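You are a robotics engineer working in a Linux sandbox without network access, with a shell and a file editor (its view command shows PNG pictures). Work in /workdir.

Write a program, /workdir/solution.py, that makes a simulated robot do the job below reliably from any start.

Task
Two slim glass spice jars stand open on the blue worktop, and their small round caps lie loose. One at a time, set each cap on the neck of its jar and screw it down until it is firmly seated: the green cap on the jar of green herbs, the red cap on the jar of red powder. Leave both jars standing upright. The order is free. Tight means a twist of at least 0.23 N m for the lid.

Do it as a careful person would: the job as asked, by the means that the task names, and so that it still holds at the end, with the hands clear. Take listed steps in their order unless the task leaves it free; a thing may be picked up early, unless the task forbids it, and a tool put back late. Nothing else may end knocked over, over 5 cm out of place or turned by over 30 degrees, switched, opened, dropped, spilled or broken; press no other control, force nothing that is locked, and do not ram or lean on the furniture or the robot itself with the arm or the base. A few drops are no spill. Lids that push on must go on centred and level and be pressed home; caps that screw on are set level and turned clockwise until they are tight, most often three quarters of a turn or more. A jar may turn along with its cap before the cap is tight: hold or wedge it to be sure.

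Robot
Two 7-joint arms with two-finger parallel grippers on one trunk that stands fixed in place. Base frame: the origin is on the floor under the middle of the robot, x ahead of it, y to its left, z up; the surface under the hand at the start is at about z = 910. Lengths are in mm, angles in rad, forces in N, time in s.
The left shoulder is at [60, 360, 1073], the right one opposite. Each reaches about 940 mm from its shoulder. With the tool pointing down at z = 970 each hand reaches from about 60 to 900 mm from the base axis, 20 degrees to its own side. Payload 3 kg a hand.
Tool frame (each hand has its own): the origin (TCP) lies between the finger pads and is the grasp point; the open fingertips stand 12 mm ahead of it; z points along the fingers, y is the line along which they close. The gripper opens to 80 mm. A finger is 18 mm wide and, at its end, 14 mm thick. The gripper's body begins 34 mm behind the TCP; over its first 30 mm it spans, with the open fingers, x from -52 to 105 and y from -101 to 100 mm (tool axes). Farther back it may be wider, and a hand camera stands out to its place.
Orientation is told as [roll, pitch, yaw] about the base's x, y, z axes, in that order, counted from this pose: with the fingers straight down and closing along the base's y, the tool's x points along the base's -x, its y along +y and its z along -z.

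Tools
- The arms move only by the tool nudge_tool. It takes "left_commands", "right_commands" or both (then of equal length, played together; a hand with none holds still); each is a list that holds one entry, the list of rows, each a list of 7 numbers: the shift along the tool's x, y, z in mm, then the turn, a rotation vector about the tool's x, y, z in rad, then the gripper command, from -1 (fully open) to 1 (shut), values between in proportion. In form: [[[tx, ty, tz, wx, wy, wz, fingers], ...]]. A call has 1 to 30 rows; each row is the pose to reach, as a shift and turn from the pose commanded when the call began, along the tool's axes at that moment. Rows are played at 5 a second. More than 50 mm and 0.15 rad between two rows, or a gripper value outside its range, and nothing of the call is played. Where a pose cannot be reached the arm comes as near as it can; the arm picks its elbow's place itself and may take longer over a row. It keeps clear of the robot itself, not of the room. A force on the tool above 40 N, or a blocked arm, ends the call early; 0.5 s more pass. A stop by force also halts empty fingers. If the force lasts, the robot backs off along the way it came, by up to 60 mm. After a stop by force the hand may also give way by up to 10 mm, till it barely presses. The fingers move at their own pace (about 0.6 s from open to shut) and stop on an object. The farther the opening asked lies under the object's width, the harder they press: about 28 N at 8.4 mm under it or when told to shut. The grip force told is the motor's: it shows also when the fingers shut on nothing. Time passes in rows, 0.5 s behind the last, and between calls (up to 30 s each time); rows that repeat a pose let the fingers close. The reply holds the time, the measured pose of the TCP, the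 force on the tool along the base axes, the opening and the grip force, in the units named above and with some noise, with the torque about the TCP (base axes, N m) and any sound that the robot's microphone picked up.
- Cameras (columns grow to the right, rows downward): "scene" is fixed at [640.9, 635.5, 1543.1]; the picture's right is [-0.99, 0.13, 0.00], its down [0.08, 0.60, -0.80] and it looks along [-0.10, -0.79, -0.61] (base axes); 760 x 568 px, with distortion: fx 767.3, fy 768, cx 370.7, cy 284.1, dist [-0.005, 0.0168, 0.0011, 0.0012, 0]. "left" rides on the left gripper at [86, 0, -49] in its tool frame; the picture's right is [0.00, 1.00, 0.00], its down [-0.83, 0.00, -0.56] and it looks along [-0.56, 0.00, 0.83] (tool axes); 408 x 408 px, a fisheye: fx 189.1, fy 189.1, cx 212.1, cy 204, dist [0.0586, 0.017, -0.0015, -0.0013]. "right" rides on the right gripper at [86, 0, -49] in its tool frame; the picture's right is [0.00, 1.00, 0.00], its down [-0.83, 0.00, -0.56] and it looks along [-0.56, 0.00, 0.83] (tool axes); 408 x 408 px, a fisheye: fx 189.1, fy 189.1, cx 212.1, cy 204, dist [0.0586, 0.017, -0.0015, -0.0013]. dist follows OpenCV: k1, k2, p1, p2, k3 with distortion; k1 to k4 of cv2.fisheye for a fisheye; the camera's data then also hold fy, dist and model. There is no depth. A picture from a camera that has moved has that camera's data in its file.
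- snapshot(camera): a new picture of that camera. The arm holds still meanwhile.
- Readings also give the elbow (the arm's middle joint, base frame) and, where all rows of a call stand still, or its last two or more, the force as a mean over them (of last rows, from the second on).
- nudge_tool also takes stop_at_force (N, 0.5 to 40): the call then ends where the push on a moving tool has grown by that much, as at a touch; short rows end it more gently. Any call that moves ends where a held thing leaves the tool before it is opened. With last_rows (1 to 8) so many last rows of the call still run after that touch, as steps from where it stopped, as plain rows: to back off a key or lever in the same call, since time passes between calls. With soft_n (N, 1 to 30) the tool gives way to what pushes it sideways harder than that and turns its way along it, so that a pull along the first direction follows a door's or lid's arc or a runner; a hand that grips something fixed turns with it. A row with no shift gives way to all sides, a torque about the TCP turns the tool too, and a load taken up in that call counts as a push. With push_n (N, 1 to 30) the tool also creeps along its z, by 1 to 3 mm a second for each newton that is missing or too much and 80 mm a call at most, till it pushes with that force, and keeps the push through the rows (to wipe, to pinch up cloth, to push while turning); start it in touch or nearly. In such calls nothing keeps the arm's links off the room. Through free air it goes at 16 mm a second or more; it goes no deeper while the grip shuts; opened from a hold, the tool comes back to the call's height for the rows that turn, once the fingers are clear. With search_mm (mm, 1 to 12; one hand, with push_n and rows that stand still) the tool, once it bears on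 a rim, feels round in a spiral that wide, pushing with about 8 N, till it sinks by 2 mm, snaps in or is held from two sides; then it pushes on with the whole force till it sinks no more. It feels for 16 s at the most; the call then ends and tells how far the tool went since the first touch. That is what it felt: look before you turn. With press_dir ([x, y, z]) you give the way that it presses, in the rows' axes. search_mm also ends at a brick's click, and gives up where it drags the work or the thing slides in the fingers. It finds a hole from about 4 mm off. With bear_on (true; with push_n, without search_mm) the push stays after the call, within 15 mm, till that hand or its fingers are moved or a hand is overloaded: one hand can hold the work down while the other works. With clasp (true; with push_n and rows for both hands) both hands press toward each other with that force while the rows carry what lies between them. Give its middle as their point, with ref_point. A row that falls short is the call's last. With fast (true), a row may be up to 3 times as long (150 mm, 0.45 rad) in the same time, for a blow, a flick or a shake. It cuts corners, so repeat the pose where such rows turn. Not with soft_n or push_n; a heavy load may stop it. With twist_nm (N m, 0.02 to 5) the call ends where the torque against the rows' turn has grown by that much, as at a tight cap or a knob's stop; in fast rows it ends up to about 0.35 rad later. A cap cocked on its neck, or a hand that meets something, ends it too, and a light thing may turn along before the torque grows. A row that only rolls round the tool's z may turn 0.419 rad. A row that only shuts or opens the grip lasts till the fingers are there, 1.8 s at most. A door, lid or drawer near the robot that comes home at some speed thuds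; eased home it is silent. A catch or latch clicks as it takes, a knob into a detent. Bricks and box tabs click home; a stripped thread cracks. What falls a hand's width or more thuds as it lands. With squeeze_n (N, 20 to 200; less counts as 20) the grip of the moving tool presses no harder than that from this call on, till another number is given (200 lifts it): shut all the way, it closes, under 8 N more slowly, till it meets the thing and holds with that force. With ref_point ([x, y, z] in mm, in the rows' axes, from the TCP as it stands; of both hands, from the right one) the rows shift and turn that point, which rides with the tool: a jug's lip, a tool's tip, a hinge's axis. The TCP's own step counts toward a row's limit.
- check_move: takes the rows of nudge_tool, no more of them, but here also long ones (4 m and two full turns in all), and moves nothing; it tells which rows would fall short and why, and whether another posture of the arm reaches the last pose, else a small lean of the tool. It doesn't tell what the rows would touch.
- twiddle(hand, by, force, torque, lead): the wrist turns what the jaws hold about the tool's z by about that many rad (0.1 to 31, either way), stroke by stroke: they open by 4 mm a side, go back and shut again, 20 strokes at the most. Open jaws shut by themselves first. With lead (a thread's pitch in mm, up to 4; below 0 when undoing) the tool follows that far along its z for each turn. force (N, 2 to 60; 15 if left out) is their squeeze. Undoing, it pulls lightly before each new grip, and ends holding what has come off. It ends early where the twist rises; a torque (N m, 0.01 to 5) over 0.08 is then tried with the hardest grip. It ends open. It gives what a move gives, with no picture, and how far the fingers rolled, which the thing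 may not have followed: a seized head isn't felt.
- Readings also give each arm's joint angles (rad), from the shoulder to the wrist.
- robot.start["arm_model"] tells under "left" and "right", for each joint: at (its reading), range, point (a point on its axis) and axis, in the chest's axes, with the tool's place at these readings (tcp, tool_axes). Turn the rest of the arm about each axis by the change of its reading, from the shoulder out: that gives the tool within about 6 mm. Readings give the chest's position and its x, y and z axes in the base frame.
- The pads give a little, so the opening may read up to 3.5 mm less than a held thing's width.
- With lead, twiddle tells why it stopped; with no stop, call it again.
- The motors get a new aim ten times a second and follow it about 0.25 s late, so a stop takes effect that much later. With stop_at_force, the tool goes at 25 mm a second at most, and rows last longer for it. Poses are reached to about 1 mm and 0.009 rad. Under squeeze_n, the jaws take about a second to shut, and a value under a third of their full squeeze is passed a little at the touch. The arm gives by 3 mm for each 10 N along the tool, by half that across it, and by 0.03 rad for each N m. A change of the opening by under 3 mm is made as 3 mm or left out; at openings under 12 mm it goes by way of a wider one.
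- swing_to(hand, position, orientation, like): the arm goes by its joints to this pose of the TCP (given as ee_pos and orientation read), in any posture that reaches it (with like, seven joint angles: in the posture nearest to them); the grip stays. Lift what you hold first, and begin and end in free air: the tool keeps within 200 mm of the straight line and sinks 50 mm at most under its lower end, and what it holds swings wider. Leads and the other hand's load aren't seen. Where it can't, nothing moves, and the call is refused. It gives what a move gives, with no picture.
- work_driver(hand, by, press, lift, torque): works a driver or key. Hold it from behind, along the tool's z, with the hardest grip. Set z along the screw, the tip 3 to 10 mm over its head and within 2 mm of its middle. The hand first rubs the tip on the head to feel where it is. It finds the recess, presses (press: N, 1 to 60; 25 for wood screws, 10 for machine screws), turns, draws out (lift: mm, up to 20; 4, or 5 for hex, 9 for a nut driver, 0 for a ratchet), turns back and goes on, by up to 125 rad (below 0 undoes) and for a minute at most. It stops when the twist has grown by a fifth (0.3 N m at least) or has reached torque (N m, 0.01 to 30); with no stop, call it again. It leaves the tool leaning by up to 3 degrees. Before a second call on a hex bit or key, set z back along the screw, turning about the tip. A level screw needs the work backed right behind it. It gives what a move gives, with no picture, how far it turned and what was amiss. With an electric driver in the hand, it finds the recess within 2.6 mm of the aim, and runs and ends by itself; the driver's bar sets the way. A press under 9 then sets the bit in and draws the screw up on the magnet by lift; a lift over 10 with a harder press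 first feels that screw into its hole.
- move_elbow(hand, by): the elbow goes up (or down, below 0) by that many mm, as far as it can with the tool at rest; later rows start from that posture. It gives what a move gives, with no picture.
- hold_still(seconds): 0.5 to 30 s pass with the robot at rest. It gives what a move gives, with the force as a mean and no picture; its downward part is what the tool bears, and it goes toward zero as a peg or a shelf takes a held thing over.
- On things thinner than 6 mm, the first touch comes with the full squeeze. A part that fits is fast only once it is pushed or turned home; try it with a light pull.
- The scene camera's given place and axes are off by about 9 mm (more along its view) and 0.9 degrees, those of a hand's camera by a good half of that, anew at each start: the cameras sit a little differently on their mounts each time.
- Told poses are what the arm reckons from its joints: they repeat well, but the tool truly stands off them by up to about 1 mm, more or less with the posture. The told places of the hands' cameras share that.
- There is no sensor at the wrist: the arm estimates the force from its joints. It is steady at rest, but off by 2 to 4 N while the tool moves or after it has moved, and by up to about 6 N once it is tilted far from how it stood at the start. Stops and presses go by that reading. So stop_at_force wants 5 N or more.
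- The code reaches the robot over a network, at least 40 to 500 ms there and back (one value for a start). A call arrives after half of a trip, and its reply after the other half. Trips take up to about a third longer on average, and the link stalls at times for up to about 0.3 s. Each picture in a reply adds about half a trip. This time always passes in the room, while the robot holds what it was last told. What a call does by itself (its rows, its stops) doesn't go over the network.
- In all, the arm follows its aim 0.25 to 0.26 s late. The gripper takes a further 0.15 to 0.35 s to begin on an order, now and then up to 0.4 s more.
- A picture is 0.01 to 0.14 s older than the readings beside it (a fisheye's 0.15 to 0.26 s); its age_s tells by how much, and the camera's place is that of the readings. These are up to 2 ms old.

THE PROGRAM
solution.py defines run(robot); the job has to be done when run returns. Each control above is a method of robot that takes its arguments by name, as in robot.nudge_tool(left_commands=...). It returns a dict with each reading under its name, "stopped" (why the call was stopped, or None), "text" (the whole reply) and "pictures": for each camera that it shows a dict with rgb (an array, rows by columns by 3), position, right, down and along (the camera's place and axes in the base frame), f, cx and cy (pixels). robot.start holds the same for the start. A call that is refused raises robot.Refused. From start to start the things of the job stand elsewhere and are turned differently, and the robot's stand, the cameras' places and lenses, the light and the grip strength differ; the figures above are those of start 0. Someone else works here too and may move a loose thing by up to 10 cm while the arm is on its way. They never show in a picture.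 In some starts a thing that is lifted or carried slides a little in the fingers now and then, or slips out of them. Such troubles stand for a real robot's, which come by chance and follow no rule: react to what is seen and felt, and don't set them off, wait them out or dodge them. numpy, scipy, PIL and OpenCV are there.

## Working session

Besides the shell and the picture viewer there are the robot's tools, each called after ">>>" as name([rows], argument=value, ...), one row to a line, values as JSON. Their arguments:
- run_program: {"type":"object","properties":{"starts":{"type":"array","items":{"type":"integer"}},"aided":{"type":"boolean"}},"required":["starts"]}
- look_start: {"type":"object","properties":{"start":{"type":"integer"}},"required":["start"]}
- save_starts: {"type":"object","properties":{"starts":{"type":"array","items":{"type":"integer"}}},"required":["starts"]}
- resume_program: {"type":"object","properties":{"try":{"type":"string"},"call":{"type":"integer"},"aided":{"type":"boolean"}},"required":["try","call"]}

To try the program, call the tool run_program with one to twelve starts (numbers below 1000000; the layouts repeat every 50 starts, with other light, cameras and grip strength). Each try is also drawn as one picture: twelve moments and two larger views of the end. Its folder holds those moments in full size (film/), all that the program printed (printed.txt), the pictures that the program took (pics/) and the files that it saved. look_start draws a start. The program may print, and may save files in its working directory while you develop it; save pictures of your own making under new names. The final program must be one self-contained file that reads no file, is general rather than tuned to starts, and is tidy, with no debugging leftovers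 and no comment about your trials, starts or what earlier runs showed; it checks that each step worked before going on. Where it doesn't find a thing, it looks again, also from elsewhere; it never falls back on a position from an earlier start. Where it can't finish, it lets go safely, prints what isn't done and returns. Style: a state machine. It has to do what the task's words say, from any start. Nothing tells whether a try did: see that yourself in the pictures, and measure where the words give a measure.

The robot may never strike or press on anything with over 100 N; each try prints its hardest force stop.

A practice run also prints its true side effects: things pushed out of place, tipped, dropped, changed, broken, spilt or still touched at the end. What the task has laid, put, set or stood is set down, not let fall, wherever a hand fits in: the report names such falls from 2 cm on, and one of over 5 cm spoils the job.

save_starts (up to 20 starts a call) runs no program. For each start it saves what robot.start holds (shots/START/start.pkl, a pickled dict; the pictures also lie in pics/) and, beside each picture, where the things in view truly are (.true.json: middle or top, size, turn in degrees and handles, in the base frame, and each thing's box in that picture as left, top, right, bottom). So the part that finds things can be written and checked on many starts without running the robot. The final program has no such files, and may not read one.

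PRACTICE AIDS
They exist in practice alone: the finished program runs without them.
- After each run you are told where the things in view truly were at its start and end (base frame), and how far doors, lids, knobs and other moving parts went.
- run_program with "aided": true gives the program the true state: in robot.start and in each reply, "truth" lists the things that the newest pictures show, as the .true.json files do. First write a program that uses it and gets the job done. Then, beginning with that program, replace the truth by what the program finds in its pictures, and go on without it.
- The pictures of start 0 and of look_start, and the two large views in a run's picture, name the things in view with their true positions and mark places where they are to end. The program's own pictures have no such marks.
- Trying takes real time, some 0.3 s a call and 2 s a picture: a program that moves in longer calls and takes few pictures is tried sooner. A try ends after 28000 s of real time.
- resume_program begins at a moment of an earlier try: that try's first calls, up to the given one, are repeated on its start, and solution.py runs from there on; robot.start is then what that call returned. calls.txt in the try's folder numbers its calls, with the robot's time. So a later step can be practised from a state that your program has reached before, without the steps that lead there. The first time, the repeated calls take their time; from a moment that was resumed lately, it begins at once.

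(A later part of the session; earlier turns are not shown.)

>>> run_program(starts=[0,3,5], aided=true)

```text
start 0: the program ran to its end; ended at 498 s after 265 calls; force stops 0; side effects: none; picture: runs/024_start0/film.png
truly, at the start (base frame, mm): spice jar middle [798.0, 105.0, 960.0], turned -117.0 degrees; spice jar middle [765.0, 32.0, 960.0], turned 79.0 degrees; lid middle [570.0, -41.0, 919.0], turned -90.0 degrees; lid middle [570.0, 159.0, 919.0], turned -90.0 degrees; cooker oven dial middle [498.0, 342.0, 857.0], turned to 0.0 degrees (shut 0.0, open 260.0); red canister lid middle [1000.0, -361.0, 1065.0], turned -90.0 degrees; corner drawer middle [655.0, -285.0, 770.0], slid to 0.0 (shut 0.0, open 380.0); cooker front right knob middle [498.0, 473.0, 857.0], turned to 180.0 degrees (shut 180.0, open 0.0); red canister middle [1000.0, -361.0, 990.0], turned -90.0 degrees
truly, at the end (base frame, mm): spice jar middle [618.0, -108.0, 960.0], turned -120.0 degrees; spice jar middle [636.0, 95.0, 960.0], turned 73.0 degrees; batter bowl middle [427.0, -711.0, 978.0], turned -66.0 degrees; cooker front right knob middle [498.0, 473.0, 857.0], turned to 180.0 degrees (shut 180.0, open 0.0); cooker oven dial middle [498.0, 342.0, 857.0], turned to 0.0 degrees (shut 0.0, open 260.0); cooker back right knob middle [498.0, 604.0, 857.0], turned to 180.0 degrees (shut 180.0, open 0.0)
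truly, parts that move: cooker oven dial turns from 0 (shut) to 260 (open) degrees: 0 at the start, 0 to 0 on the way, 0 at the end; corner drawer slides from 0 (shut) to 380 (open) mm: 0 at the start, 0 to 0 on the way, 0 at the end; cooker front right knob turns from 180 (shut) to 0 (open) degrees: 180 at the start, 180 to 180 on the way, 180 at the end; cooker-side drawer slides from 0 (shut) to 380 (open) mm: 0 at the start, 0 to 0 on the way, 0 at the end; cooker back right knob turns from 180 (shut) to 0 (open) degrees: 180 at the start, 180 to 180 on the way, 180 at the end
shift: the red jar has slid in the fingers
total 4.78 0.03
total 4.76 0.03
Both caps are on tight.

start 3: the program ran to its end; ended at 899 s after 419 calls; force stops 0; side effects: none; picture: runs/024_start3/film.png
truly, at the start (base frame, mm): spice jar middle [547.0, -54.0, 960.0], turned -154.0 degrees; spice jar middle [490.0, -267.0, 960.0], turned 178.0 degrees; lid middle [467.0, -180.0, 919.0], turned -90.0 degrees; lid middle [467.0, 20.0, 919.0], turned -90.0 degrees; batter bowl middle [377.0, -711.0, 978.0], turned -66.0 degrees
truly, at the end (base frame, mm): spice jar middle [542.0, -56.0, 960.0], turned -154.0 degrees; spice jar middle [490.0, -267.0, 960.0], turned 178.0 degrees; batter bowl middle [377.0, -711.0, 978.0], turned -66.0 degrees; cooker front right knob middle [448.0, 473.0, 857.0], turned to 180.0 degrees (shut 180.0, open 0.0); cooker oven dial middle [448.0, 342.0, 857.0], turned to 0.0 degrees (shut 0.0, open 260.0); lid middle [467.0, -180.0, 919.0], turned -90.0 degrees
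truly, parts that move: cooker-side drawer slides from 0 (shut) to 380 (open) mm: 0 at the start, 0 to 0 on the way, 0 at the end; cooker oven dial turns from 0 (shut) to 260 (open) degrees: 0 at the start, 0 to 0 on the way, 0 at the end; cooker front right knob turns from 180 (shut) to 0 (open) degrees: 180 at the start, 180 to 180 on the way, 180 at the end; corner drawer slides from 0 (shut) to 380 (open) mm: 0 at the start, 0 to 0 on the way, 0 at the end; cooker back right knob turns from 180 (shut) to 0 (open) degrees: 180 at the start, 180 to 180 on the way, 180 at the end
fetch_cap: the green cap is no longer where it was
fetch_cap: the green cap is no longer where it was
fetch_cap: the green cap is no longer where it was
fetch_cap: the green cap is no longer where it was
screw: the left hand didn't get to its place: out of reach
screw: the left hand didn't get to its place: out of reach
screw: the left hand didn't get to its place: out of reach
screw: the left hand didn't get to its place: out of reach
screw: the left hand didn't get to its place: out of reach
screw: the left hand didn't get to its place: out of reach
screw: the left hand didn't get to its place: out of reach
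screw: the left hand didn't get to its place: out of reach
Not screwed on: green and red

start 5: the program ran to its end; ended at 339 s after 193 calls; force stops 0; side effects: none; picture: runs/024_start5/film.png
truly, at the start (base frame, mm): spice jar middle [728.0, 166.0, 960.0], turned -166.0 degrees; spice jar middle [766.0, 71.0, 960.0], turned 0.0 degrees; lid middle [570.0, -11.0, 919.0], turned -90.0 degrees; cooker front right knob middle [498.0, 473.0, 857.0], turned to 180.0 degrees (shut 180.0, open 0.0); cooker oven dial middle [498.0, 342.0, 857.0], turned to 0.0 degrees (shut 0.0, open 260.0); lid middle [570.0, 189.0, 919.0], turned -90.0 degrees; cooker back right knob middle [498.0, 604.0, 857.0], turned to 180.0 degrees (shut 180.0, open 0.0); cooker-side drawer middle [656.0, 80.0, 771.0], slid to 0.0 (shut 0.0, open 380.0)
truly, at the end (base frame, mm): spice jar middle [710.0, 69.0, 960.0], turned -168.0 degrees; spice jar middle [591.0, 100.0, 960.0], turned -2.0 degrees; batter bowl middle [427.0, -711.0, 978.0], turned -66.0 degrees; cooker front right knob middle [498.0, 473.0, 857.0], turned to 180.0 degrees (shut 180.0, open 0.0); cooker oven dial middle [498.0, 342.0, 857.0], turned to 0.0 degrees (shut 0.0, open 260.0)
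truly, parts that move: cooker front right knob turns from 180 (shut) to 0 (open) degrees: 180 at the start, 180 to 180 on the way, 180 at the end; cooker oven dial turns from 0 (shut) to 260 (open) degrees: 0 at the start, 0 to 0 on the way, 0 at the end; cooker back right knob turns from 180 (shut) to 0 (open) degrees: 180 at the start, 180 to 180 on the way, 180 at the end; cooker-side drawer slides from 0 (shut) to 380 (open) mm: 0 at the start, 0 to 0 on the way, 0 at the end; corner drawer slides from 0 (shut) to 380 (open) mm: 0 at the start, 0 to 0 on the way, 0 at the end
total 4.75 0.02
total 4.77 0.02
Both caps are on tight.
```

```bash
cd /workdir; ls; ls runs | tail -20; wc -l src/*; cat src/a_head.py src/b_vision.py
```

```text
dev
pics
runs
shots
solution.py
src
start0
020_start6
021_start0
021_start10
021_start11
021_start12
021_start13
021_start14
021_start15
021_start5
021_start6
021_start7
021_start8
021_start9
022_start1
022_start7
023_start1
023_start7
024_start0
024_start3
024_start5
   57 src/a_head.py
  308 src/b_vision.py
  318 src/c_plan.py
  104 src/d_arms.py
  316 src/e_job.py
 1103 total
"""Screws the green and the red cap onto their spice jars.

The hand cameras find the jars and caps and are calibrated on them as they go.
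A jar or cap that stands badly is first shifted. One hand sets the cap on the
neck; then the right hand holds the jar while the left turns the cap till tight.
Lengths are in mm, angles in rad, forces in N, torques in N m.
"""
import copy
from collections import namedtuple
from functools import reduce
from itertools import islice

import cv2
import numpy as np
from scipy.optimize import least_squares
from scipy.spatial.transform import Rotation

UP = np.array([0.0, 0.0, 1.0])
TABLE = 910.0
COLOURS = ("green", "red")
Thing = namedtuple("Thing", "kind colour")
THINGS = [Thing(kind, colour) for kind in ("jar", "cap") for colour in COLOURS]
RADIUS = {"jar": 21.5, "cap": 19.5}
HEIGHT = {"jar": 107.0, "cap": 18.0}
RIM = TABLE + 100.0


def heading(angle):
    """The level unit vector, or vectors, at this azimuth."""
    return np.stack([np.cos(angle), np.sin(angle), np.zeros_like(angle)], -1)


def azimuth(v):
    return np.arctan2(v[..., 1], v[..., 0])


def point(xy, z):
    """The point, or points, at height z over xy."""
    xy = np.asarray(xy, float)[..., :2]
    return np.concatenate([xy, np.full(xy.shape[:-1] + (1,), z)], -1)


def length(v):
    return np.linalg.norm(v, axis=-1)


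def unit(v):
    return v / np.maximum(length(v), 1e-9)[..., None]


def ramp(value, low, high):
    return np.clip((value - low) / (high - low), 0.0, 1.0)


def turned(vector):
    return Rotation.from_rotvec(vector).as_matrix()


# --------------------------------------------------------------------- seeing

GRID_STEP = 5.0
GRID_X = np.arange(250.0, 1101.0, GRID_STEP)
GRID_Y = np.arange(-750.0, 501.0, GRID_STEP)
GRID = np.stack(np.meshgrid(GRID_X, GRID_Y, indexing="ij"), -1)
# What shows of a thing against the worktop: side radius, end radius, lowest and highest z.
BODY = {"jar": (21.8, 20.0, TABLE + 5.0, TABLE + 60.0), "cap": (19.4, 19.2, TABLE + 0.5, TABLE + 17.5)}
FILL = TABLE + 62.0

# A thing's place as one picture shows it, with the spreads across and along the line of sight.
Fit = namedtuple("Fit", "place across along clean")
Sighting = namedtuple("Sighting", "mount tcp axes ray z place across along")


class Mount:
    """Where a hand camera sits on its hand: as told, plus a correction."""

    def __init__(self, picture, axes):
        self.told_place = np.array([86.0, 0.0, -48.6])
        self.told_axes = axes.T @ np.column_stack([picture[k] for k in ("right", "down", "along")])
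        self.error = np.zeros(6)

    def camera(self, tcp, axes, error=None):
        error = self.error if error is None else error
        return (tcp + axes @ (self.told_place + error[:3]),
                axes @ turned(error[3:]) @ self.told_axes)


class View:
    """A hand camera's picture, sorted into colours, with the pose of the hand."""

    def __init__(self, picture, mount, tcp, axes, opening):
        self.mount, self.tcp, self.axes = mount, tcp, axes
        self.focal = np.array([picture["f"], picture["fy"]])
        self.middle = np.array([picture["cx"], picture["cy"]])
        self.dist = picture["dist"]
        self.rgb = np.asarray(picture["rgb"], np.float32)
        red, green, blue = np.log(cv2.GaussianBlur(self.rgb, (0, 0), 0.7) + 3.0).transpose(2, 0, 1)
        warm, cold = red - green, blue - green
        reddish = ramp(warm, 0.30, 0.48)
        greenish = ramp(-warm - cold, 0.14, 0.30) * ramp(-cold, 0.03, 0.15)
        vivid = ramp(-warm, 0.25, 0.42)
        self.tint = {Thing("jar", "red"): reddish,
                     Thing("cap", "red"): ramp(warm, 0.35, 0.70),
                     Thing("jar", "green"): greenish,
                     Thing("cap", "green"): greenish * vivid}
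        self.blue = ramp(cold - warm, 0.25, 0.45) * ramp(cold, 0.05, 0.18)
        self.open = self._unhidden(opening)

    @property
    def origin(self):
        return self.mount.camera(self.tcp, self.axes)[0]

    def pixels(self, points):
        origin, axes = self.mount.camera(self.tcp, self.axes)
        local = (points - origin) @ axes
        off = np.maximum(length(local[..., :2]), 1e-9)
        angle = np.minimum(np.arctan2(off, local[..., 2]), 1.5)
        bent = angle * (1 + sum(k * angle ** (2 * i + 2) for i, k in enumerate(self.dist)))
        return self.middle + self.focal * local[..., :2] * (bent / off)[..., None]

    def sample(self, points, *images):
        """The values of the images where these points of the room show."""
        uv = self.pixels(points).astype(np.float32)
        table = uv.reshape(uv.shape[0], -1, 2)
        return [cv2.remap(image, table, None, cv2.INTER_LINEAR).reshape(uv.shape[:-1] + image.shape[2:])
                for image in images]

    def _unhidden(self, opening):
        """1 where the picture shows the room, 0 on the hand and outside the lens."""
        mask = np.zeros(self.rgb.shape[:2], np.uint8)
        cv2.circle(mask, tuple(int(v) for v in self.middle), int(1.2 * self.focal[0]), 1, -1)

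        def corners(tool_points):
            return self.pixels(self.tcp + np.array(tool_points) @ self.axes.T).astype(np.int32)

        edge = corners([[22.0, y, -33.0] for y in np.linspace(-130, 130, 27)])
        below = [[edge[-1, 0], 2 * mask.shape[0]], [edge[0, 0], 2 * mask.shape[0]]]
        cv2.fillPoly(mask, [np.vstack([edge, below]).astype(np.int32)], 0)
        for side in (-1, 1):
            finger = [[x, side * (opening / 2 + y), z] for x in (-14, 14)
                      for y, z in ((-3, 15), (17, 15), (-3, -8), (33, -34), (6, -34))]
            cv2.fillConvexPoly(mask, cv2.convexHull(corners(finger)), 0)
        mask = cv2.erode(mask, np.ones((5, 5), np.uint8), borderValue=0)
        return mask.astype(np.float32)

    def likeness(self, thing, places):
        """How much it looks as if the thing stood at each place, and how well that is seen."""
        away = unit(point(places - self.origin[:2], 0.0))
        side = np.cross(UP, away)

        def mean(z, offsets, *images):
            points = np.stack([point(places, z) + a * away + s * side for a, s in offsets], -2)
            return [v.mean(-1) for v in self.sample(points, *images)]

        tint = self.tint[thing]
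        z = FILL if thing.kind == "jar" else TABLE + 14.0
        core, seen = mean(z, [(0, 0), (9, 0), (-9, 0), (0, 10), (0, -10)], tint, self.open)
        flanks = [mean(z, [(-8, s), (8, s)], tint)[0] for s in (-32, 32)]
        if thing.kind == "jar":
            body = np.mean([mean(TABLE + h, [(0, -7), (0, 7)], self.blue)[0] for h in (6, 22, 38)], 0)
            against = np.maximum.reduce(flanks + [body - 0.25])
        else:
            behind = mean(z + 14.0, [(30, -8), (30, 8)], tint)[0]
            before = mean(TABLE, [(-34, -8), (-34, 8)], tint)[0]
            against = np.maximum.reduce(flanks + [behind, before])
        return core * (1 - against), ramp(seen, 0.7, 1.0)

    def crown(self, colour, place):
        """How much it looks as if the cap sat on the jar at this place, and how well that is seen."""
        away = point(place - self.origin[:2], 0.0)
        top = point(place, RIM + 2.0) + 8.0 * heading(azimuth(away) + np.array([-0.8, 0.0, 0.8]))
        tint, seen = self.sample(top[None], self.tint[Thing("cap", colour)], self.open)
        slanted = length(away) > 0.6 * (self.origin[2] - RIM)
        return tint.mean(), seen.min() * slanted * min(1.0, 250.0 / length(top[1] - self.origin)) ** 2

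    def bare(self, thing, place):
        """Whether the worktop shows where the thing should stand."""
        centre = point(place, TABLE + min(HEIGHT[thing.kind] / 2, 30.0))
        blue, seen = self.sample((centre + 7.0 * heading(np.arange(6.0)))[None], self.blue, self.open)
        near = length(centre - self.origin) < 450.0
        steep = length(place - self.origin[:2]) < 0.4 * (self.origin[2] - TABLE) and thing.kind == "jar"
        return near and not steep and seen.min() > 0.9 and blue.mean() > 0.85

    def outline(self, kind, centre):
        """Points on the outline of an upright jar or cap, with their outward normals."""
        radius, end_radius, low, high = BODY[kind]
        low, high = low + centre[2], high + centre[2]
        to_camera = self.origin - centre
        facing = azimuth(to_camera)
        half = np.arccos(min(1.0, radius / max(length(to_camera[:2]), 1e-6)))
        angles = np.linspace(-np.pi, np.pi, 36, endpoint=False)
        near, far = angles[np.abs(angles) < half], angles[np.abs(angles) >= half]
        arcs = [(near if self.origin[2] > low else far, low, -1.0)]
        if kind == "cap":
            arcs.append((far if self.origin[2] > high else near, high, 1.0))
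        points, tangents, outward = [], [], []
        for arc, z, sign in arcs:
            radial = heading(facing + arc)
            points.append(point(centre, z) + end_radius * radial)
            tangents.append(np.cross(UP, radial))
            outward.append(radial + sign * UP)
        if half > 0.3:
            for radial in heading(facing + np.array([-half, half])):
                heights = np.arange(low + 3.0, high - 2.0, 4.0)[:, None]
                points.append(point(centre, 0.0) + radius * radial + heights * UP)
                tangents.append(np.tile(UP, (len(heights), 1)))
                outward.append(np.tile(radial, (len(heights), 1)))
        points = np.vstack(points)
        normals = unit(np.cross(np.vstack(tangents), points - self.origin))
        return points, normals * np.sign(np.sum(normals * np.vstack(outward), -1))[:, None]

    def edges(self, thing, points, normals, reach):
        """How far out along each normal the thing's edge lies, and how clear it is."""
        pixel = length(points - self.origin)[:, None] / self.focal[0]
        gap = 6
        count = int(np.ceil(2 * reach / pixel.mean())) + gap
        steps = 0.5 * pixel * np.arange(-count, count + 1)
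        probes = points[:, None] + steps[..., None] * normals[:, None]
        rgb, tint, blue, seen = self.sample(probes, self.rgb, self.tint[thing], self.blue, self.open)
        own = tint if thing.kind == "cap" else np.maximum(1 - blue, tint)
        inner, at, outer = slice(None, -2 * gap), slice(gap, -gap), slice(2 * gap, None)
        clear = np.maximum(own[:, inner] - own[:, outer], 0) * seen[:, inner] * seen[:, outer]
        change = unit(rgb[:, inner] - rgb[:, outer])
        slope = np.sum((rgb[:, gap - 2:-gap - 2] - rgb[:, gap + 2:-gap + 2]) * change, -1)
        strength = np.maximum(slope, 0) * clear
        rows = np.arange(len(points))
        best = strength.argmax(1)
        around = np.abs(np.arange(strength.shape[1]) - best[:, None]) <= 3
        weight = around * np.maximum(slope - 0.4 * slope[rows, best][:, None], 0) + 1e-9 * around
        return np.sum(weight * steps[:, at], 1) / weight.sum(1), clear[rows, best]

    def fit(self, thing, place, reach, lift=0.0):
        """The Fit of the thing's outline near a place, or None if it doesn't show there."""
        centre = point(place, lift)
        for search in (reach, reach / 2 + 1.5, 2.5):
            points, normals = self.outline(thing.kind, centre)
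            if len(points) < 12:
                return None
            offset, clear = self.edges(thing, points, normals, search + 1.0)
            pixel = max(length(points - self.origin).mean() / self.focal[0], 0.8)
            terms = np.column_stack([normals[:, :2], np.ones(len(points))])
            weight, scale = 1.0 * (clear > 0.5), search
            for _ in range(8):
                normal = terms.T @ (weight[:, None] * terms) + np.diag([0.01, 0.01, 1.0])
                shift = np.linalg.solve(normal, terms.T @ (weight * offset))
                scale = max(0.6 * scale, 0.7 * pixel)
                weight = (clear > 0.5) / (1 + ((offset - terms @ shift) / scale) ** 2) ** 2
            centre[:2] += shift[:2]
        away = unit(centre[:2] - self.origin[:2])
        on_edge = (clear > 0.5) & (np.abs(offset - normals[:, :2] @ shift[:2]) < 1.5 + pixel)
        foot = normals[:, :2] @ away <= np.quantile(normals[:, :2] @ away, 0.3)
        if min(on_edge.mean(), on_edge[foot].mean()) < 0.25 or length(centre[:2] - place) > 1.5 * reach:
            return None
        spread = np.linalg.inv(normal)[:2, :2] * (pixel * (1.2 if thing.kind == "cap" else 2.5)) ** 2
        across = away[::-1] * [-1, 1]
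        return Fit(centre[:2], np.sqrt(across @ spread @ across + 0.25), np.sqrt(away @ spread @ away + 1.0),
                   weight.mean() > 0.35 and abs(shift[2]) < 1.0 + pixel)


class Scene:
    """Where the jars and loose caps stand, which jars have their caps on, and where the worktop is."""

    def __init__(self, mounts):
        self.mounts = list(mounts)
        self.places = []
        self.index = {}
        self.sightings = []
        self.capped = set()
        self.blue = np.zeros(GRID.shape[:2], np.float32)

    def __getitem__(self, thing):
        return self.places[self.index[thing]]

    def put(self, thing, place):
        """Notes a new place of a thing; older sightings still serve the calibration."""
        self.index[thing] = len(self.places)
        self.places.append(np.array(place[:2], float))

    def cover(self, colour):
        """Notes that a cap is no longer loose, but on its jar."""
        del self.index[Thing("cap", colour)]
        self.capped.add(colour)

    def search(self, views, thing):
        """The place where the views agree best on the thing, and how well they do."""
        looks = [view.likeness(thing, GRID) for view in views]
        weights = [seen * np.minimum(1.0, 350.0 / length(point(GRID, TABLE) - view.origin)) ** 2
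                   for view, (_, seen) in zip(views, looks)]
        score = sum(w * like for w, (like, _) in zip(weights, looks)) / (sum(weights) + 0.5)
        for other in self.index:
            score[length(GRID - self[other]) < 36.0] = 0.0
        score = cv2.GaussianBlur(score.astype(np.float32), (0, 0), 0.8)
        best = np.unravel_index(score.argmax(), score.shape)
        return GRID[best], float(score[best])

    def sight(self, view, thing, reach):
        """Adds a sighting if the thing's outline shows near its place."""
        found = view.fit(thing, self[thing], reach)
        if found is None or not found.clean:
            return False
        z = np.mean(BODY[thing.kind][2:])
        origin, axes = view.mount.camera(view.tcp, view.axes)
        ray = axes.T @ (point(found.place, z) - origin)
        self.sightings.append(
            Sighting(view.mount, view.tcp, view.axes, ray, z, self.index[thing], found.across, found.along))
        return True

    def adjust(self):
        """Fits the cameras' mounts and the things' places to all sightings."""
        if not self.sightings:
            return
        doubt = np.tile([4.0, 3.2, 5.5, 0.007, 0.007, 0.007], len(self.mounts))
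        guess = np.ravel(self.places)
        mount, tcp, axes, ray, z, place, across, along = zip(*self.sightings)
        which = np.array([self.mounts.index(m) for m in mount])
        tcp, axes, ray, z, place = (np.array(v) for v in (tcp, axes, ray, z, place))

        def misfit(x):
            errors = (x[:len(doubt)] * doubt).reshape(-1, 6)
            own = [m.camera(np.zeros(3), np.eye(3), e) for m, e in zip(self.mounts, errors)]
            origin = tcp + np.einsum("nij,nj->ni", axes, np.array([o for o, _ in own])[which])
            way = np.einsum("nij,njk,nk->ni", axes, np.array([a for _, a in own])[which], ray)
            hit = origin + way * ((z - origin[:, 2]) / way[:, 2])[:, None]
            miss = hit[:, :2] - x[len(doubt):].reshape(-1, 2)[place]
            away = unit(way[:, :2])
            off = np.concatenate([(miss[:, 1] * away[:, 0] - miss[:, 0] * away[:, 1]) / across,
                                  np.sum(miss * away, 1) / along])
            return np.concatenate([off / (1 + (off / 2) ** 2) ** 0.25, x[:len(doubt)],
                                   (x[len(doubt):] - guess) / 20.0])

        start = np.concatenate([np.concatenate([m.error for m in self.mounts]) / doubt, guess])
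        x = least_squares(misfit, start, method="lm", xtol=1e-5, ftol=1e-5).x
        for m, error in zip(self.mounts, (x[:len(doubt)] * doubt).reshape(-1, 6)):
            m.error = error
        self.places = list(x[len(doubt):].reshape(-1, 2))

    def measure(self, views, things):
        """Refines the things' places, and the calibration, from these views."""
        known = len(self.sightings)
        for reach in (9.0, 4.0):
            del self.sightings[known:]
            seen = {thing for view in views for thing in things if self.sight(view, thing, reach)}
            self.adjust()
        return seen

    def shows_cap(self, views, colour):
        """Whether the views show the cap on top of its jar."""
        like, seen = np.transpose([view.crown(colour, self[Thing("jar", colour)]) for view in views])
        return like @ seen > 0.45 * seen.sum() + 0.05

    def find(self, views):
        """Finds everything anew in these views and charts the worktop; returns what isn't found."""
        self.index, self.capped = {}, set()
        for thing in THINGS:
            if thing.kind == "cap" and Thing("jar", thing.colour) in self.index and self.shows_cap(views, thing.colour):
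                self.capped.add(thing.colour)
                continue
            place, score = self.search(views, thing)
            if score > 0.42:
                self.put(thing, place)
        found = self.measure(views, list(self.index)) | {Thing("cap", colour) for colour in self.capped}
        for view in views:
            blue, seen = view.sample(point(GRID, TABLE), view.blue, view.open)
            self.blue = np.maximum(self.blue, cv2.blur(blue * seen, (3, 3)))
        return [thing for thing in THINGS if thing not in found]
```

```bash
cd /workdir; cat src/c_plan.py src/d_arms.py
```

```text
# ------------------------------------------------------------------- planning

HANDS = ("left", "right")
TURNER, HOLDER = HANDS
SHOULDER = {"left": np.array([60.0, 360.0, 1073.0]), "right": np.array([60.0, -360.0, 1073.0])}
PAD = 3.5                       # from the TCP to the middle of the pads
SPAN = 60.0                     # opening with which the fingers go round a cap or a neck
TURN_LEAN = np.radians(25.0)    # keeps the turning hand clear of the holder's camera
HOLD_LEAN = np.radians(-83.0)
# Ways to take a thing from above, by the part that is gripped: lean and height of the pads.
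GRIPS = {"cap": ((0.0, TABLE + 11.5), (0.2, TABLE + 13.0), (0.44, TABLE + 14.0)),
         "neck": ((0.0, RIM - 8.0), (0.44, RIM - 8.0), (0.61, RIM - 8.0)),
         "body": ((0.0, RIM - 28.0),)}
TURN_Z = RIM + 3.0
HOLD_Z = TABLE + 56.0
HOLD_BACK = 1.0                 # the holder's pads stand this far short of the jar's axis
STAND_OFF = 55.0
CARRY_Z = RIM + 30.0
TRAVEL_Z = RIM + 80.0
STROKE = 1.5
STROKE_START = np.radians(45.0)
FACINGS = np.radians(np.arange(0.0, 360.0, 15.0))
SPOTS = np.stack(np.meshgrid(np.arange(440.0, 800.0, 30.0), np.arange(-440.0, 290.0, 30.0)), -1).reshape(-1, 2)

# A pose of a hand: the middle of its pads, the azimuth of its camera's side, its lean to that side.
Pose = namedtuple("Pose", "pads facing lean")
Shift = namedtuple("Shift", "thing hand grip path")
Capping = namedtuple("Capping", "colour hand grip bearing")
PARK = {"left": Pose(np.array([330.0, 430.0, 1200.0]), np.pi, 0.0),
        "right": Pose(np.array([330.0, -430.0, 1200.0]), np.pi, 0.0)}

# The hand as balls (x, y, z, radius in the tool frame): body, box, camera and wrist.
HAND_BALLS = np.array(
    [[0, y, z, r] for y in range(-84, 85, 28) for z, r in ((-56, 24), (-88, 28))]
    + [[-40, 0, -57, 18], [-40, 0, -70, 18], [94, 0, -66, 22], [58, 0, -82, 11],
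       [0, 0, -135, 50], [0, -75, -135, 32], [0, 75, -135, 32], [0, 0, -180, 55], [0, 0, -225, 55]], float)


def tool_axes(facing, lean):
    """The tool's x, y and z as columns."""
    facing, lean = np.broadcast_arrays(np.asarray(facing, float), np.asarray(lean, float))
    out, cos, sin = heading(facing), np.cos(lean)[..., None], np.sin(lean)[..., None]
    return np.stack([out * cos - UP * sin, np.cross(out, UP), -out * sin - UP * cos], -1)


def wrist(hand, pose):
    """The middle of the wrist of a hand that comes from above, and its sixth joint's axis."""
    z = tool_axes(pose.facing, pose.lean)[..., 2]
    out = pose.pads - SHOULDER[hand]
    out = unit(out - z * np.sum(out * z, -1)[..., None])
    return pose.pads - (207.0 + PAD) * z - 88.0 * out, np.cross(z, out)


def neutral(hand, pose):
    """The facing that the hand has there with its last joint in the middle of its range."""
    return azimuth(pose.pads - SHOULDER[hand]) + np.pi + (0.785 if hand == "right" else -0.785)


def wound(hand, pose):
    """The pose's facing, by whole turns brought to where the last joint has room; and that room."""
    middle = neutral(hand, pose)
    off = (pose.facing - middle + np.pi) % (2 * np.pi) - np.pi
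    return middle + off, 2.865 - np.abs(off)


def in_reach(hand, pose, spare=0.0):
    distance = length(wrist(hand, pose)[0] - SHOULDER[hand])
    return (distance > 310.0 + spare) & (distance < 706.0 - spare) & (wound(hand, pose)[1] > 0.4)


def balls(pose, opening, hand=None):
    """Middles and radii of balls that cover a hand; with its name, also its wrist."""
    fingers = [[0, side * (opening / 2 + y), z, r] for side in (-1, 1) for y, z, r in ((7, 3, 12), (15, -20, 15))]
    shape = np.vstack([fingers, HAND_BALLS])
    axes = tool_axes(pose.facing, pose.lean)
    middles = pose.pads[..., None, :] + np.einsum("...ij,nj->...ni", axes, shape[:, :3] - [0, 0, PAD])
    if hand is None:
        return middles, shape[:, 3]
    centre, axis = wrist(hand, pose)
    joint = centre[..., None, :] + axis[..., None, :] * np.array([[-45.0], [0.0], [45.0]])
    return np.concatenate([middles, joint], -2), np.append(shape[:, 3], [55.0] * 3)


def gap(first, second):
    """The least distance between two sets of balls."""
    distance = length(first[0][..., :, None, :] - second[0]) - first[1][:, None] - second[1]
    return distance.min((-1, -2))


def between(first, second, shares):
    """Poses part of the way from one to another; the shares make a new first axis."""
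    def mix(a, b, extra):
        share = np.reshape(shares, (-1,) + (1,) * (np.ndim(first.facing + second.facing) + extra))
        return a + share * (b - a)
    return Pose(mix(first.pads, second.pads, 1), mix(first.facing, second.facing, 0), mix(first.lean, second.lean, 0))


def at(pose, place, z=None):
    """The pose moved over another place, and to another height if one is given."""
    return pose._replace(pads=point(place, pose.pads[2] if z is None else z))


def part_of(thing, capped):
    """What a thing is gripped by from above."""
    return "cap" if thing.kind == "cap" else "body" if thing.colour in capped else "neck"


def holding(place, bearing, back=0.0, z=HOLD_Z):
    """The holder's pose at a jar, pointing along the bearing."""
    return Pose(point(place, z) - (HOLD_BACK + back) * heading(bearing), bearing, HOLD_LEAN)


class Planner:
    """Chooses the next thing to do from where everything stands."""

    def __init__(self, scene, failed):
        self.places = {thing: scene[thing] for thing in scene.index}
        self.capped, self.failed, self.known_grips = scene.capped, failed, {}
        square = np.ones((7, 7), np.uint8)
        blue = cv2.morphologyEx((scene.blue > 0.6).astype(np.uint8), cv2.MORPH_OPEN, square)
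        labels = cv2.connectedComponents(blue, connectivity=4)[1]
        top = labels == np.bincount(labels[blue > 0], minlength=2).argmax()
        for thing, place in self.places.items():
            top |= length(GRID - place) < RADIUS[thing.kind] + 20.0
        top = cv2.morphologyEx(top.astype(np.uint8), cv2.MORPH_CLOSE, square)
        behind_edge = np.maximum.accumulate(cv2.erode(top, np.ones((11, 11), np.uint8)), 0)
        clutter = cv2.morphologyEx(behind_edge & (1 - top), cv2.MORPH_OPEN, square)
        self.to_edge, self.to_clutter = (GRID_STEP * cv2.distanceTransform(free, cv2.DIST_L2, 5).clip(0, 200)
                                         for free in (top, 1 - clutter))
        self.spots = SPOTS[self.read(self.to_edge, SPOTS) > 60.0]

    @staticmethod
    def read(chart, points):
        cell = np.rint((points[..., :2] - GRID[0, 0]) / GRID_STEP).astype(int)
        return chart[cell[..., 0].clip(0, len(GRID_X) - 1), cell[..., 1].clip(0, len(GRID_Y) - 1)]

    def others(self, *things):
        return {thing: place for thing, place in self.places.items() if thing not in things}

    def room(self, shape, places):
        """The least distance of a hand's balls from these things and from unknown ones."""
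        middles, radii = shape
        bodies = [(self.read(self.to_clutter, middles), TABLE + 170.0)]
        bodies += [(length(middles[..., :2] - place) - RADIUS[thing.kind], TABLE + HEIGHT[thing.kind])
                   for thing, place in places.items()]
        return np.min([np.hypot(np.maximum(beside, 0), np.maximum(middles[..., 2] - top, 0)) - radii
                       for beside, top in bodies], (0, -1))

    @staticmethod
    def elbow_room(spots, places):
        """How far a thing at each spot would stand from the nearest of these things."""
        return np.min([length(spots[..., :2] - place) - 43.0 for place in places.values()], 0)

    def dislike(self, hand, pose):
        """A cost for poses like those at which a hand has failed before."""
        cost = np.zeros(np.shape(pose.facing))
        for name, bad in self.failed:
            if name == hand:
                alike = np.cos(pose.facing - bad.facing) > 0.9
                cost = cost + 60.0 * (alike & (length((pose.pads - bad.pads)[..., :2]) < 70.0))
        return cost

    def holds(self, colour, spots, spare):
        """(cost, spot, bearing) for each way to hold a jar at one of the spots and turn its cap."""
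        spots, bearing = np.repeat(spots, 6, 0), np.tile(np.radians([45, 60, 75, 90, 105, 120]), len(spots))
        places = self.others(Thing("jar", colour), Thing("cap", colour))
        fine, room = True, self.elbow_room(spots, places)
        for back in (0.0, STAND_OFF):
            pose = holding(spots, bearing, back)
            arm = pose.pads - 210.0 * tool_axes(bearing, HOLD_LEAN)[..., 2] - SHOULDER[HOLDER]
            bend = np.degrees(bearing - azimuth(arm))
            fine &= (length(arm) > 350.0 + spare) & (length(arm) < 700.0 - spare)
            fine &= (bend > 30.0 + spare / 3) & (bend < 115.0 - spare / 3)
            room = np.minimum(room, self.room(balls(pose, 80.0), places))
        for turn in (0.0, STROKE / 2, STROKE):
            pose = Pose(point(spots, TURN_Z - 3.0), bearing + STROKE_START - turn, TURN_LEAN)
            fine &= in_reach(TURNER, pose._replace(pads=point(spots, TRAVEL_Z)), spare)
            room = np.minimum(room, self.room(balls(pose, SPAN, TURNER), places))
        cost = (self.dislike(HOLDER, holding(spots, bearing)) + 40.0 * np.abs(bearing - 1.45)
                - np.minimum(room, 50.0) - 0.5 * np.minimum(self.read(self.to_edge, spots), 150.0))
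        keep = fine & (room > 14.0 + spare)
        return list(zip(cost[keep], spots[keep], bearing[keep]))

    def grips(self, thing, place, ways):
        """(cost, hand, pose) for each of these ways to take a thing at a place from above, cheapest first."""
        found = []
        for hand in HANDS:
            for lean, z in ways:
                pose = Pose(point(place, z), FACINGS, lean)
                facing, slack = wound(hand, pose)
                room = self.room(balls(pose, SPAN, hand), self.others(thing))
                fine = in_reach(hand, pose) & in_reach(hand, at(pose, place, TRAVEL_Z - 30.0)) & (room > 8.0)
                stretch = np.maximum(length(wrist(hand, pose)[0] - SHOULDER[hand]) - 640.0, 0.0)
                cost = (self.dislike(hand, pose) + 20.0 * lean + 0.4 * stretch
                        - np.minimum(room, 40.0) - 5.0 * np.minimum(slack, 1.5))
                found += [(c, hand, pose._replace(facing=f)) for c, f in zip(cost[fine], facing[fine])]
        return sorted(found, key=lambda grip: grip[0])

    def can_end(self, hand, pose, places, spare=0.0):
        """Whether a hand that keeps its facing can come down to this pose among these things."""
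        return (in_reach(hand, at(pose, pose.pads, TRAVEL_Z), spare) and abs(wound(hand, pose)[0] - pose.facing) < 0.1
                and self.room(balls(pose, SPAN, hand), places) > 12.0 + spare)

    def pick(self, colour, place, spot, spare):
        """A hand, and its upright grip, to take the cap from a place to its jar at a spot; or None."""
        cap, jar = Thing("cap", colour), Thing("jar", colour)
        key = (cap, *place)
        if key not in self.known_grips:
            apart = copy.copy(self)
            apart.places = self.others(jar)
            self.known_grips[key] = apart.grips(cap, place, GRIPS["cap"][:1])
        upright = Pose(point(spot, TRAVEL_Z), FACINGS, 0.0)
        able = [hand for hand in HANDS if in_reach(hand, upright, spare).any()]
        for _, hand, grip in self.known_grips[key]:
            if (hand in able and in_reach(hand, at(grip, place, TRAVEL_Z), spare)
                    and self.room(balls(grip, SPAN, hand), {jar: spot}) > 10.0 + spare
                    and self.can_end(hand, at(grip, spot, RIM), self.others(cap, jar), spare)):
                return hand, grip
        return None

    def shift(self, thing, goal):
        """A way to carry a thing just above the worktop to the goal, or None."""
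        start, places = self.places[thing], self.others(thing)
        if self.elbow_room(goal, places) < 20.0:
            return None
        corners = np.vstack([(start + goal) / 2, self.spots])
        shares = np.linspace(0.0, 1.0, 12)[:, None]
        paths = np.concatenate([start + shares * (corners[:, None] - start),
                                corners[:, None] + shares * (goal - corners[:, None])], 1)
        clear = self.elbow_room(paths, places).min(1) > min(18.0, self.elbow_room(start, places) - 1.0)
        lengths = length(corners - start) + length(corners - goal)
        order = [i for i in np.argsort(np.round(lengths), kind="stable") if clear[i]]
        order = order[:2] + order[2:42:5]
        if thing not in self.known_grips:
            self.known_grips[thing] = self.grips(thing, start, GRIPS[part_of(thing, self.capped)])
        for _, hand, grip in self.known_grips[thing] if order else []:
            if self.can_end(hand, at(grip, goal), places):
                pose = at(grip, paths[order])
                fine = (in_reach(hand, pose) & (self.room(balls(pose, SPAN, hand), places) > 8.0)).all(1)
                if fine.any():
                    best = order[fine.argmax()]
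                    return Shift(thing, hand, grip, [corners[best], goal] if best else [goal])
        return None

    def after(self, step):
        """A planner for the time after this step."""
        later = copy.copy(self)
        later.known_grips = {}
        if isinstance(step, Shift):
            later.places = {**self.places, step.thing: step.path[-1]}
        else:
            later.places, later.capped = self.others(Thing("cap", step.colour)), self.capped | {step.colour}
        return later

    def shifts(self, moves):
        """Shifts that take each thing to its goal, in whichever order works, or None."""
        if not moves:
            return []
        for i, (thing, goal) in enumerate(moves):
            first = self.shift(thing, goal)
            rest = first and self.after(first).shifts(moves[:i] + moves[i + 1:])
            if rest is not None:
                return [first] + rest
        return None

    def plans(self, colour):
        """Yields (cost, steps) that get this cap onto its jar, cheapest first, one for each spot."""
        jar, cap = Thing("jar", colour), Thing("cap", colour)
        holds = self.holds(colour, self.places[jar][None], 0.0)
        holds += [(cost + 200.0 + 0.2 * length(spot - self.places[jar]), spot, bearing)
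                  for cost, spot, bearing in self.holds(colour, self.spots, 8.0)
                  if length(spot - self.places[jar]) > 15.0]
        choices = []
        for cost, spot, bearing in holds:
            choices.append((cost, spot, bearing, self.places.get(cap)))
            for place in spot + 130.0 * heading(FACINGS[::4])[:, :2] if cap in self.places else []:
                if self.read(self.to_edge, place) > 50.0 and self.elbow_room(place, self.others(jar, cap)) > 40.0:
                    choices.append((cost + 100.0 + 0.1 * length(place - self.places[cap]), spot, bearing, place))
        used, misses = set(), 0
        for cost, spot, bearing, place in sorted(choices, key=lambda choice: choice[0]):
            if tuple(spot) in used or misses > 40:
                continue
            moves = [(thing, goal) for thing, goal in ((jar, spot), (cap, place))
                     if goal is not None and (self.places[thing] != goal).any()]
            pick = (None, None) if place is None else self.pick(colour, place, spot, 6.0 if moves else 0.0)
            if pick is None:
                continue
            steps = self.shifts(moves)
            misses += steps is None
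            if steps is not None:
                used.add(tuple(spot))
                yield cost, steps + [Capping(colour, *pick, bearing)]

    def spread(self):
        """A Shift that takes a thing away from the others and from the middle, or None."""
        spots, choices = self.spots, []
        for thing, place in self.places.items():
            crowd = {**self.others(thing), None: np.array([560.0, -60.0])}
            gain = np.minimum(self.elbow_room(spots, crowd), 220.0) - self.elbow_room(place, crowd)
            worth = gain + 100.0 * (part_of(thing, self.capped) == "neck") - 0.1 * length(spots - place)
            choices += [(w, thing, spot) for w, spot in zip(worth[gain > 30.0], spots[gain > 30.0])]
        ways = (self.shift(thing, spot) for _, thing, spot in sorted(choices, key=lambda choice: -choice[0]))
        return next(filter(None, ways), None)

    def next_step(self, colours):
        """The first step of the cheapest way to cap the jars of these colours, or None."""
        best, first = np.inf, None
        for colour in colours:
            for cost, steps in islice(self.plans(colour), 14):
                if cost - 125.0 * (len(colours) - 1) > best:
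                    break
                later = reduce(Planner.after, steps, self)
                cost += sum(next(later.plans(other), (600.0,))[0] for other in colours if other != colour)
                if cost < best:
                    best, first = cost, steps[0]
        return first or self.spread()


# --------------------------------------------------------------------- moving

FINGERS_DOWN = np.diag([-1.0, 1.0, -1.0])
SHUT = 0.0


class Trouble(Exception):
    """A step didn't work out; the hands have to be cleared and the scene looked at anew."""


class Arms:
    """The two arms, moved from pose to pose."""

    def __init__(self, robot):
        self.robot, self.now = robot, robot.start
        self.facing = dict.fromkeys(HANDS, np.pi)
        self.opening = dict.fromkeys(HANDS, 80.0)
        self.mounts = {hand: Mount(robot.start["pictures"][hand], self.frame(hand)[1]) for hand in HANDS}
        self.failed = []

    def frame(self, hand):
        axes = Rotation.from_euler("xyz", self.now[hand + "_orientation"]).as_matrix() @ FINGERS_DOWN
        return np.array(self.now[hand + "_ee_pos"], float), axes

    def pose(self, hand):
        tcp, axes = self.frame(hand)
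        turn = (np.arctan2(axes[0, 1], -axes[1, 1]) - self.facing[hand] + np.pi) % (2 * np.pi) - np.pi
        return Pose(tcp + PAD * axes[:, 2], self.facing[hand] + turn, np.arctan2(-axes[2, 0], -axes[2, 2]))

    def width(self, hand):
        return self.now[hand + "_width"]

    def view(self, hand, picture=None):
        picture = picture or self.robot.snapshot(camera=hand)["pictures"][hand]
        return View(picture, self.mounts[hand], *self.frame(hand), self.width(hand))

    def play(self, hand, rows, **options):
        """Plays rows of shifts and turns; tells whether the call was stopped."""
        command = 1.0 - self.opening[hand] / 40.0
        rows = [[float(v) for v in row] + [command] for row in rows]
        try:
            self.now = self.robot.nudge_tool(**{hand + "_commands": [rows]}, **options)
        except self.robot.Refused as refusal:
            raise Trouble(f"a move of the {hand} hand was refused: {refusal}") from None
        self.facing[hand] = self.pose(hand).facing
        return bool(self.now["stopped"])

    def still(self, hand, count, **options):
        return self.play(hand, np.zeros((count, 6)), **options)

    def fingers(self, hand, opening):
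        if opening != self.opening[hand]:
            self.opening[hand] = opening
            self.still(hand, 1)

    def downward(self, hand):
        """Straight down, in the tool's axes."""
        return [float(v) for v in -self.frame(hand)[1][2]]

    def move(self, hand, goal, step=40.0, **options):
        """Goes straight to a pose; tells whether it was stopped on the way."""
        start = self.pose(hand)
        turn = np.hypot(goal.facing - start.facing, goal.lean - start.lean)
        count = int(max(length(goal.pads - start.pads) / step, turn / 0.11)) + 1
        calls = int(max(count / 28.0, turn / 2.0)) + 1
        for shares in np.array_split(np.arange(1, count + 1) / count, calls):
            way = between(start, goal, shares)
            tcp, axes = self.frame(hand)
            aims = tool_axes(way.facing, way.lean)
            shifts = (way.pads - PAD * aims[:, :, 2] - tcp) @ axes
            if self.play(hand, np.hstack([shifts, Rotation.from_matrix(axes.T @ aims).as_rotvec()]), **options):
                return True
        return False

    def go(self, hand, goal, step=40.0, within=3.0, **options):
        """Goes to a pose and makes sure that the hand got there."""
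        for _ in range(2):
            if self.move(hand, goal, step, **options):
                break
            now = self.pose(hand)
            if length(now.pads - goal.pads) < within and abs(now.facing - goal.facing) + abs(now.lean - goal.lean) < 0.03:
                return
        else:
            if length(now.pads - goal.pads) < 3.0 and abs(now.facing - goal.facing) + abs(now.lean - goal.lean) < 0.05:
                return
        self.failed.append((hand, goal))
        raise Trouble(f"the {hand} hand didn't get to its place: {self.now['stopped'] or 'out of reach'}")

    def height(self, hand, z, step=40.0, **options):
        """Goes straight up or down; tells whether it was stopped on the way."""
        pose = self.pose(hand)
        return self.move(hand, pose._replace(pads=point(pose.pads, z)), step, **options)

    def travel(self, hand, goal):
        """Goes to a pose over the top of everything."""
        if self.pose(hand).pads[2] < TRAVEL_Z - 35.0:
            self.height(hand, TRAVEL_Z - 30.0)
        self.go(hand, goal)

    def park(self, hand):
        if length(self.pose(hand).pads - PARK[hand].pads) > 10.0:
            self.travel(hand, PARK[hand])
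```

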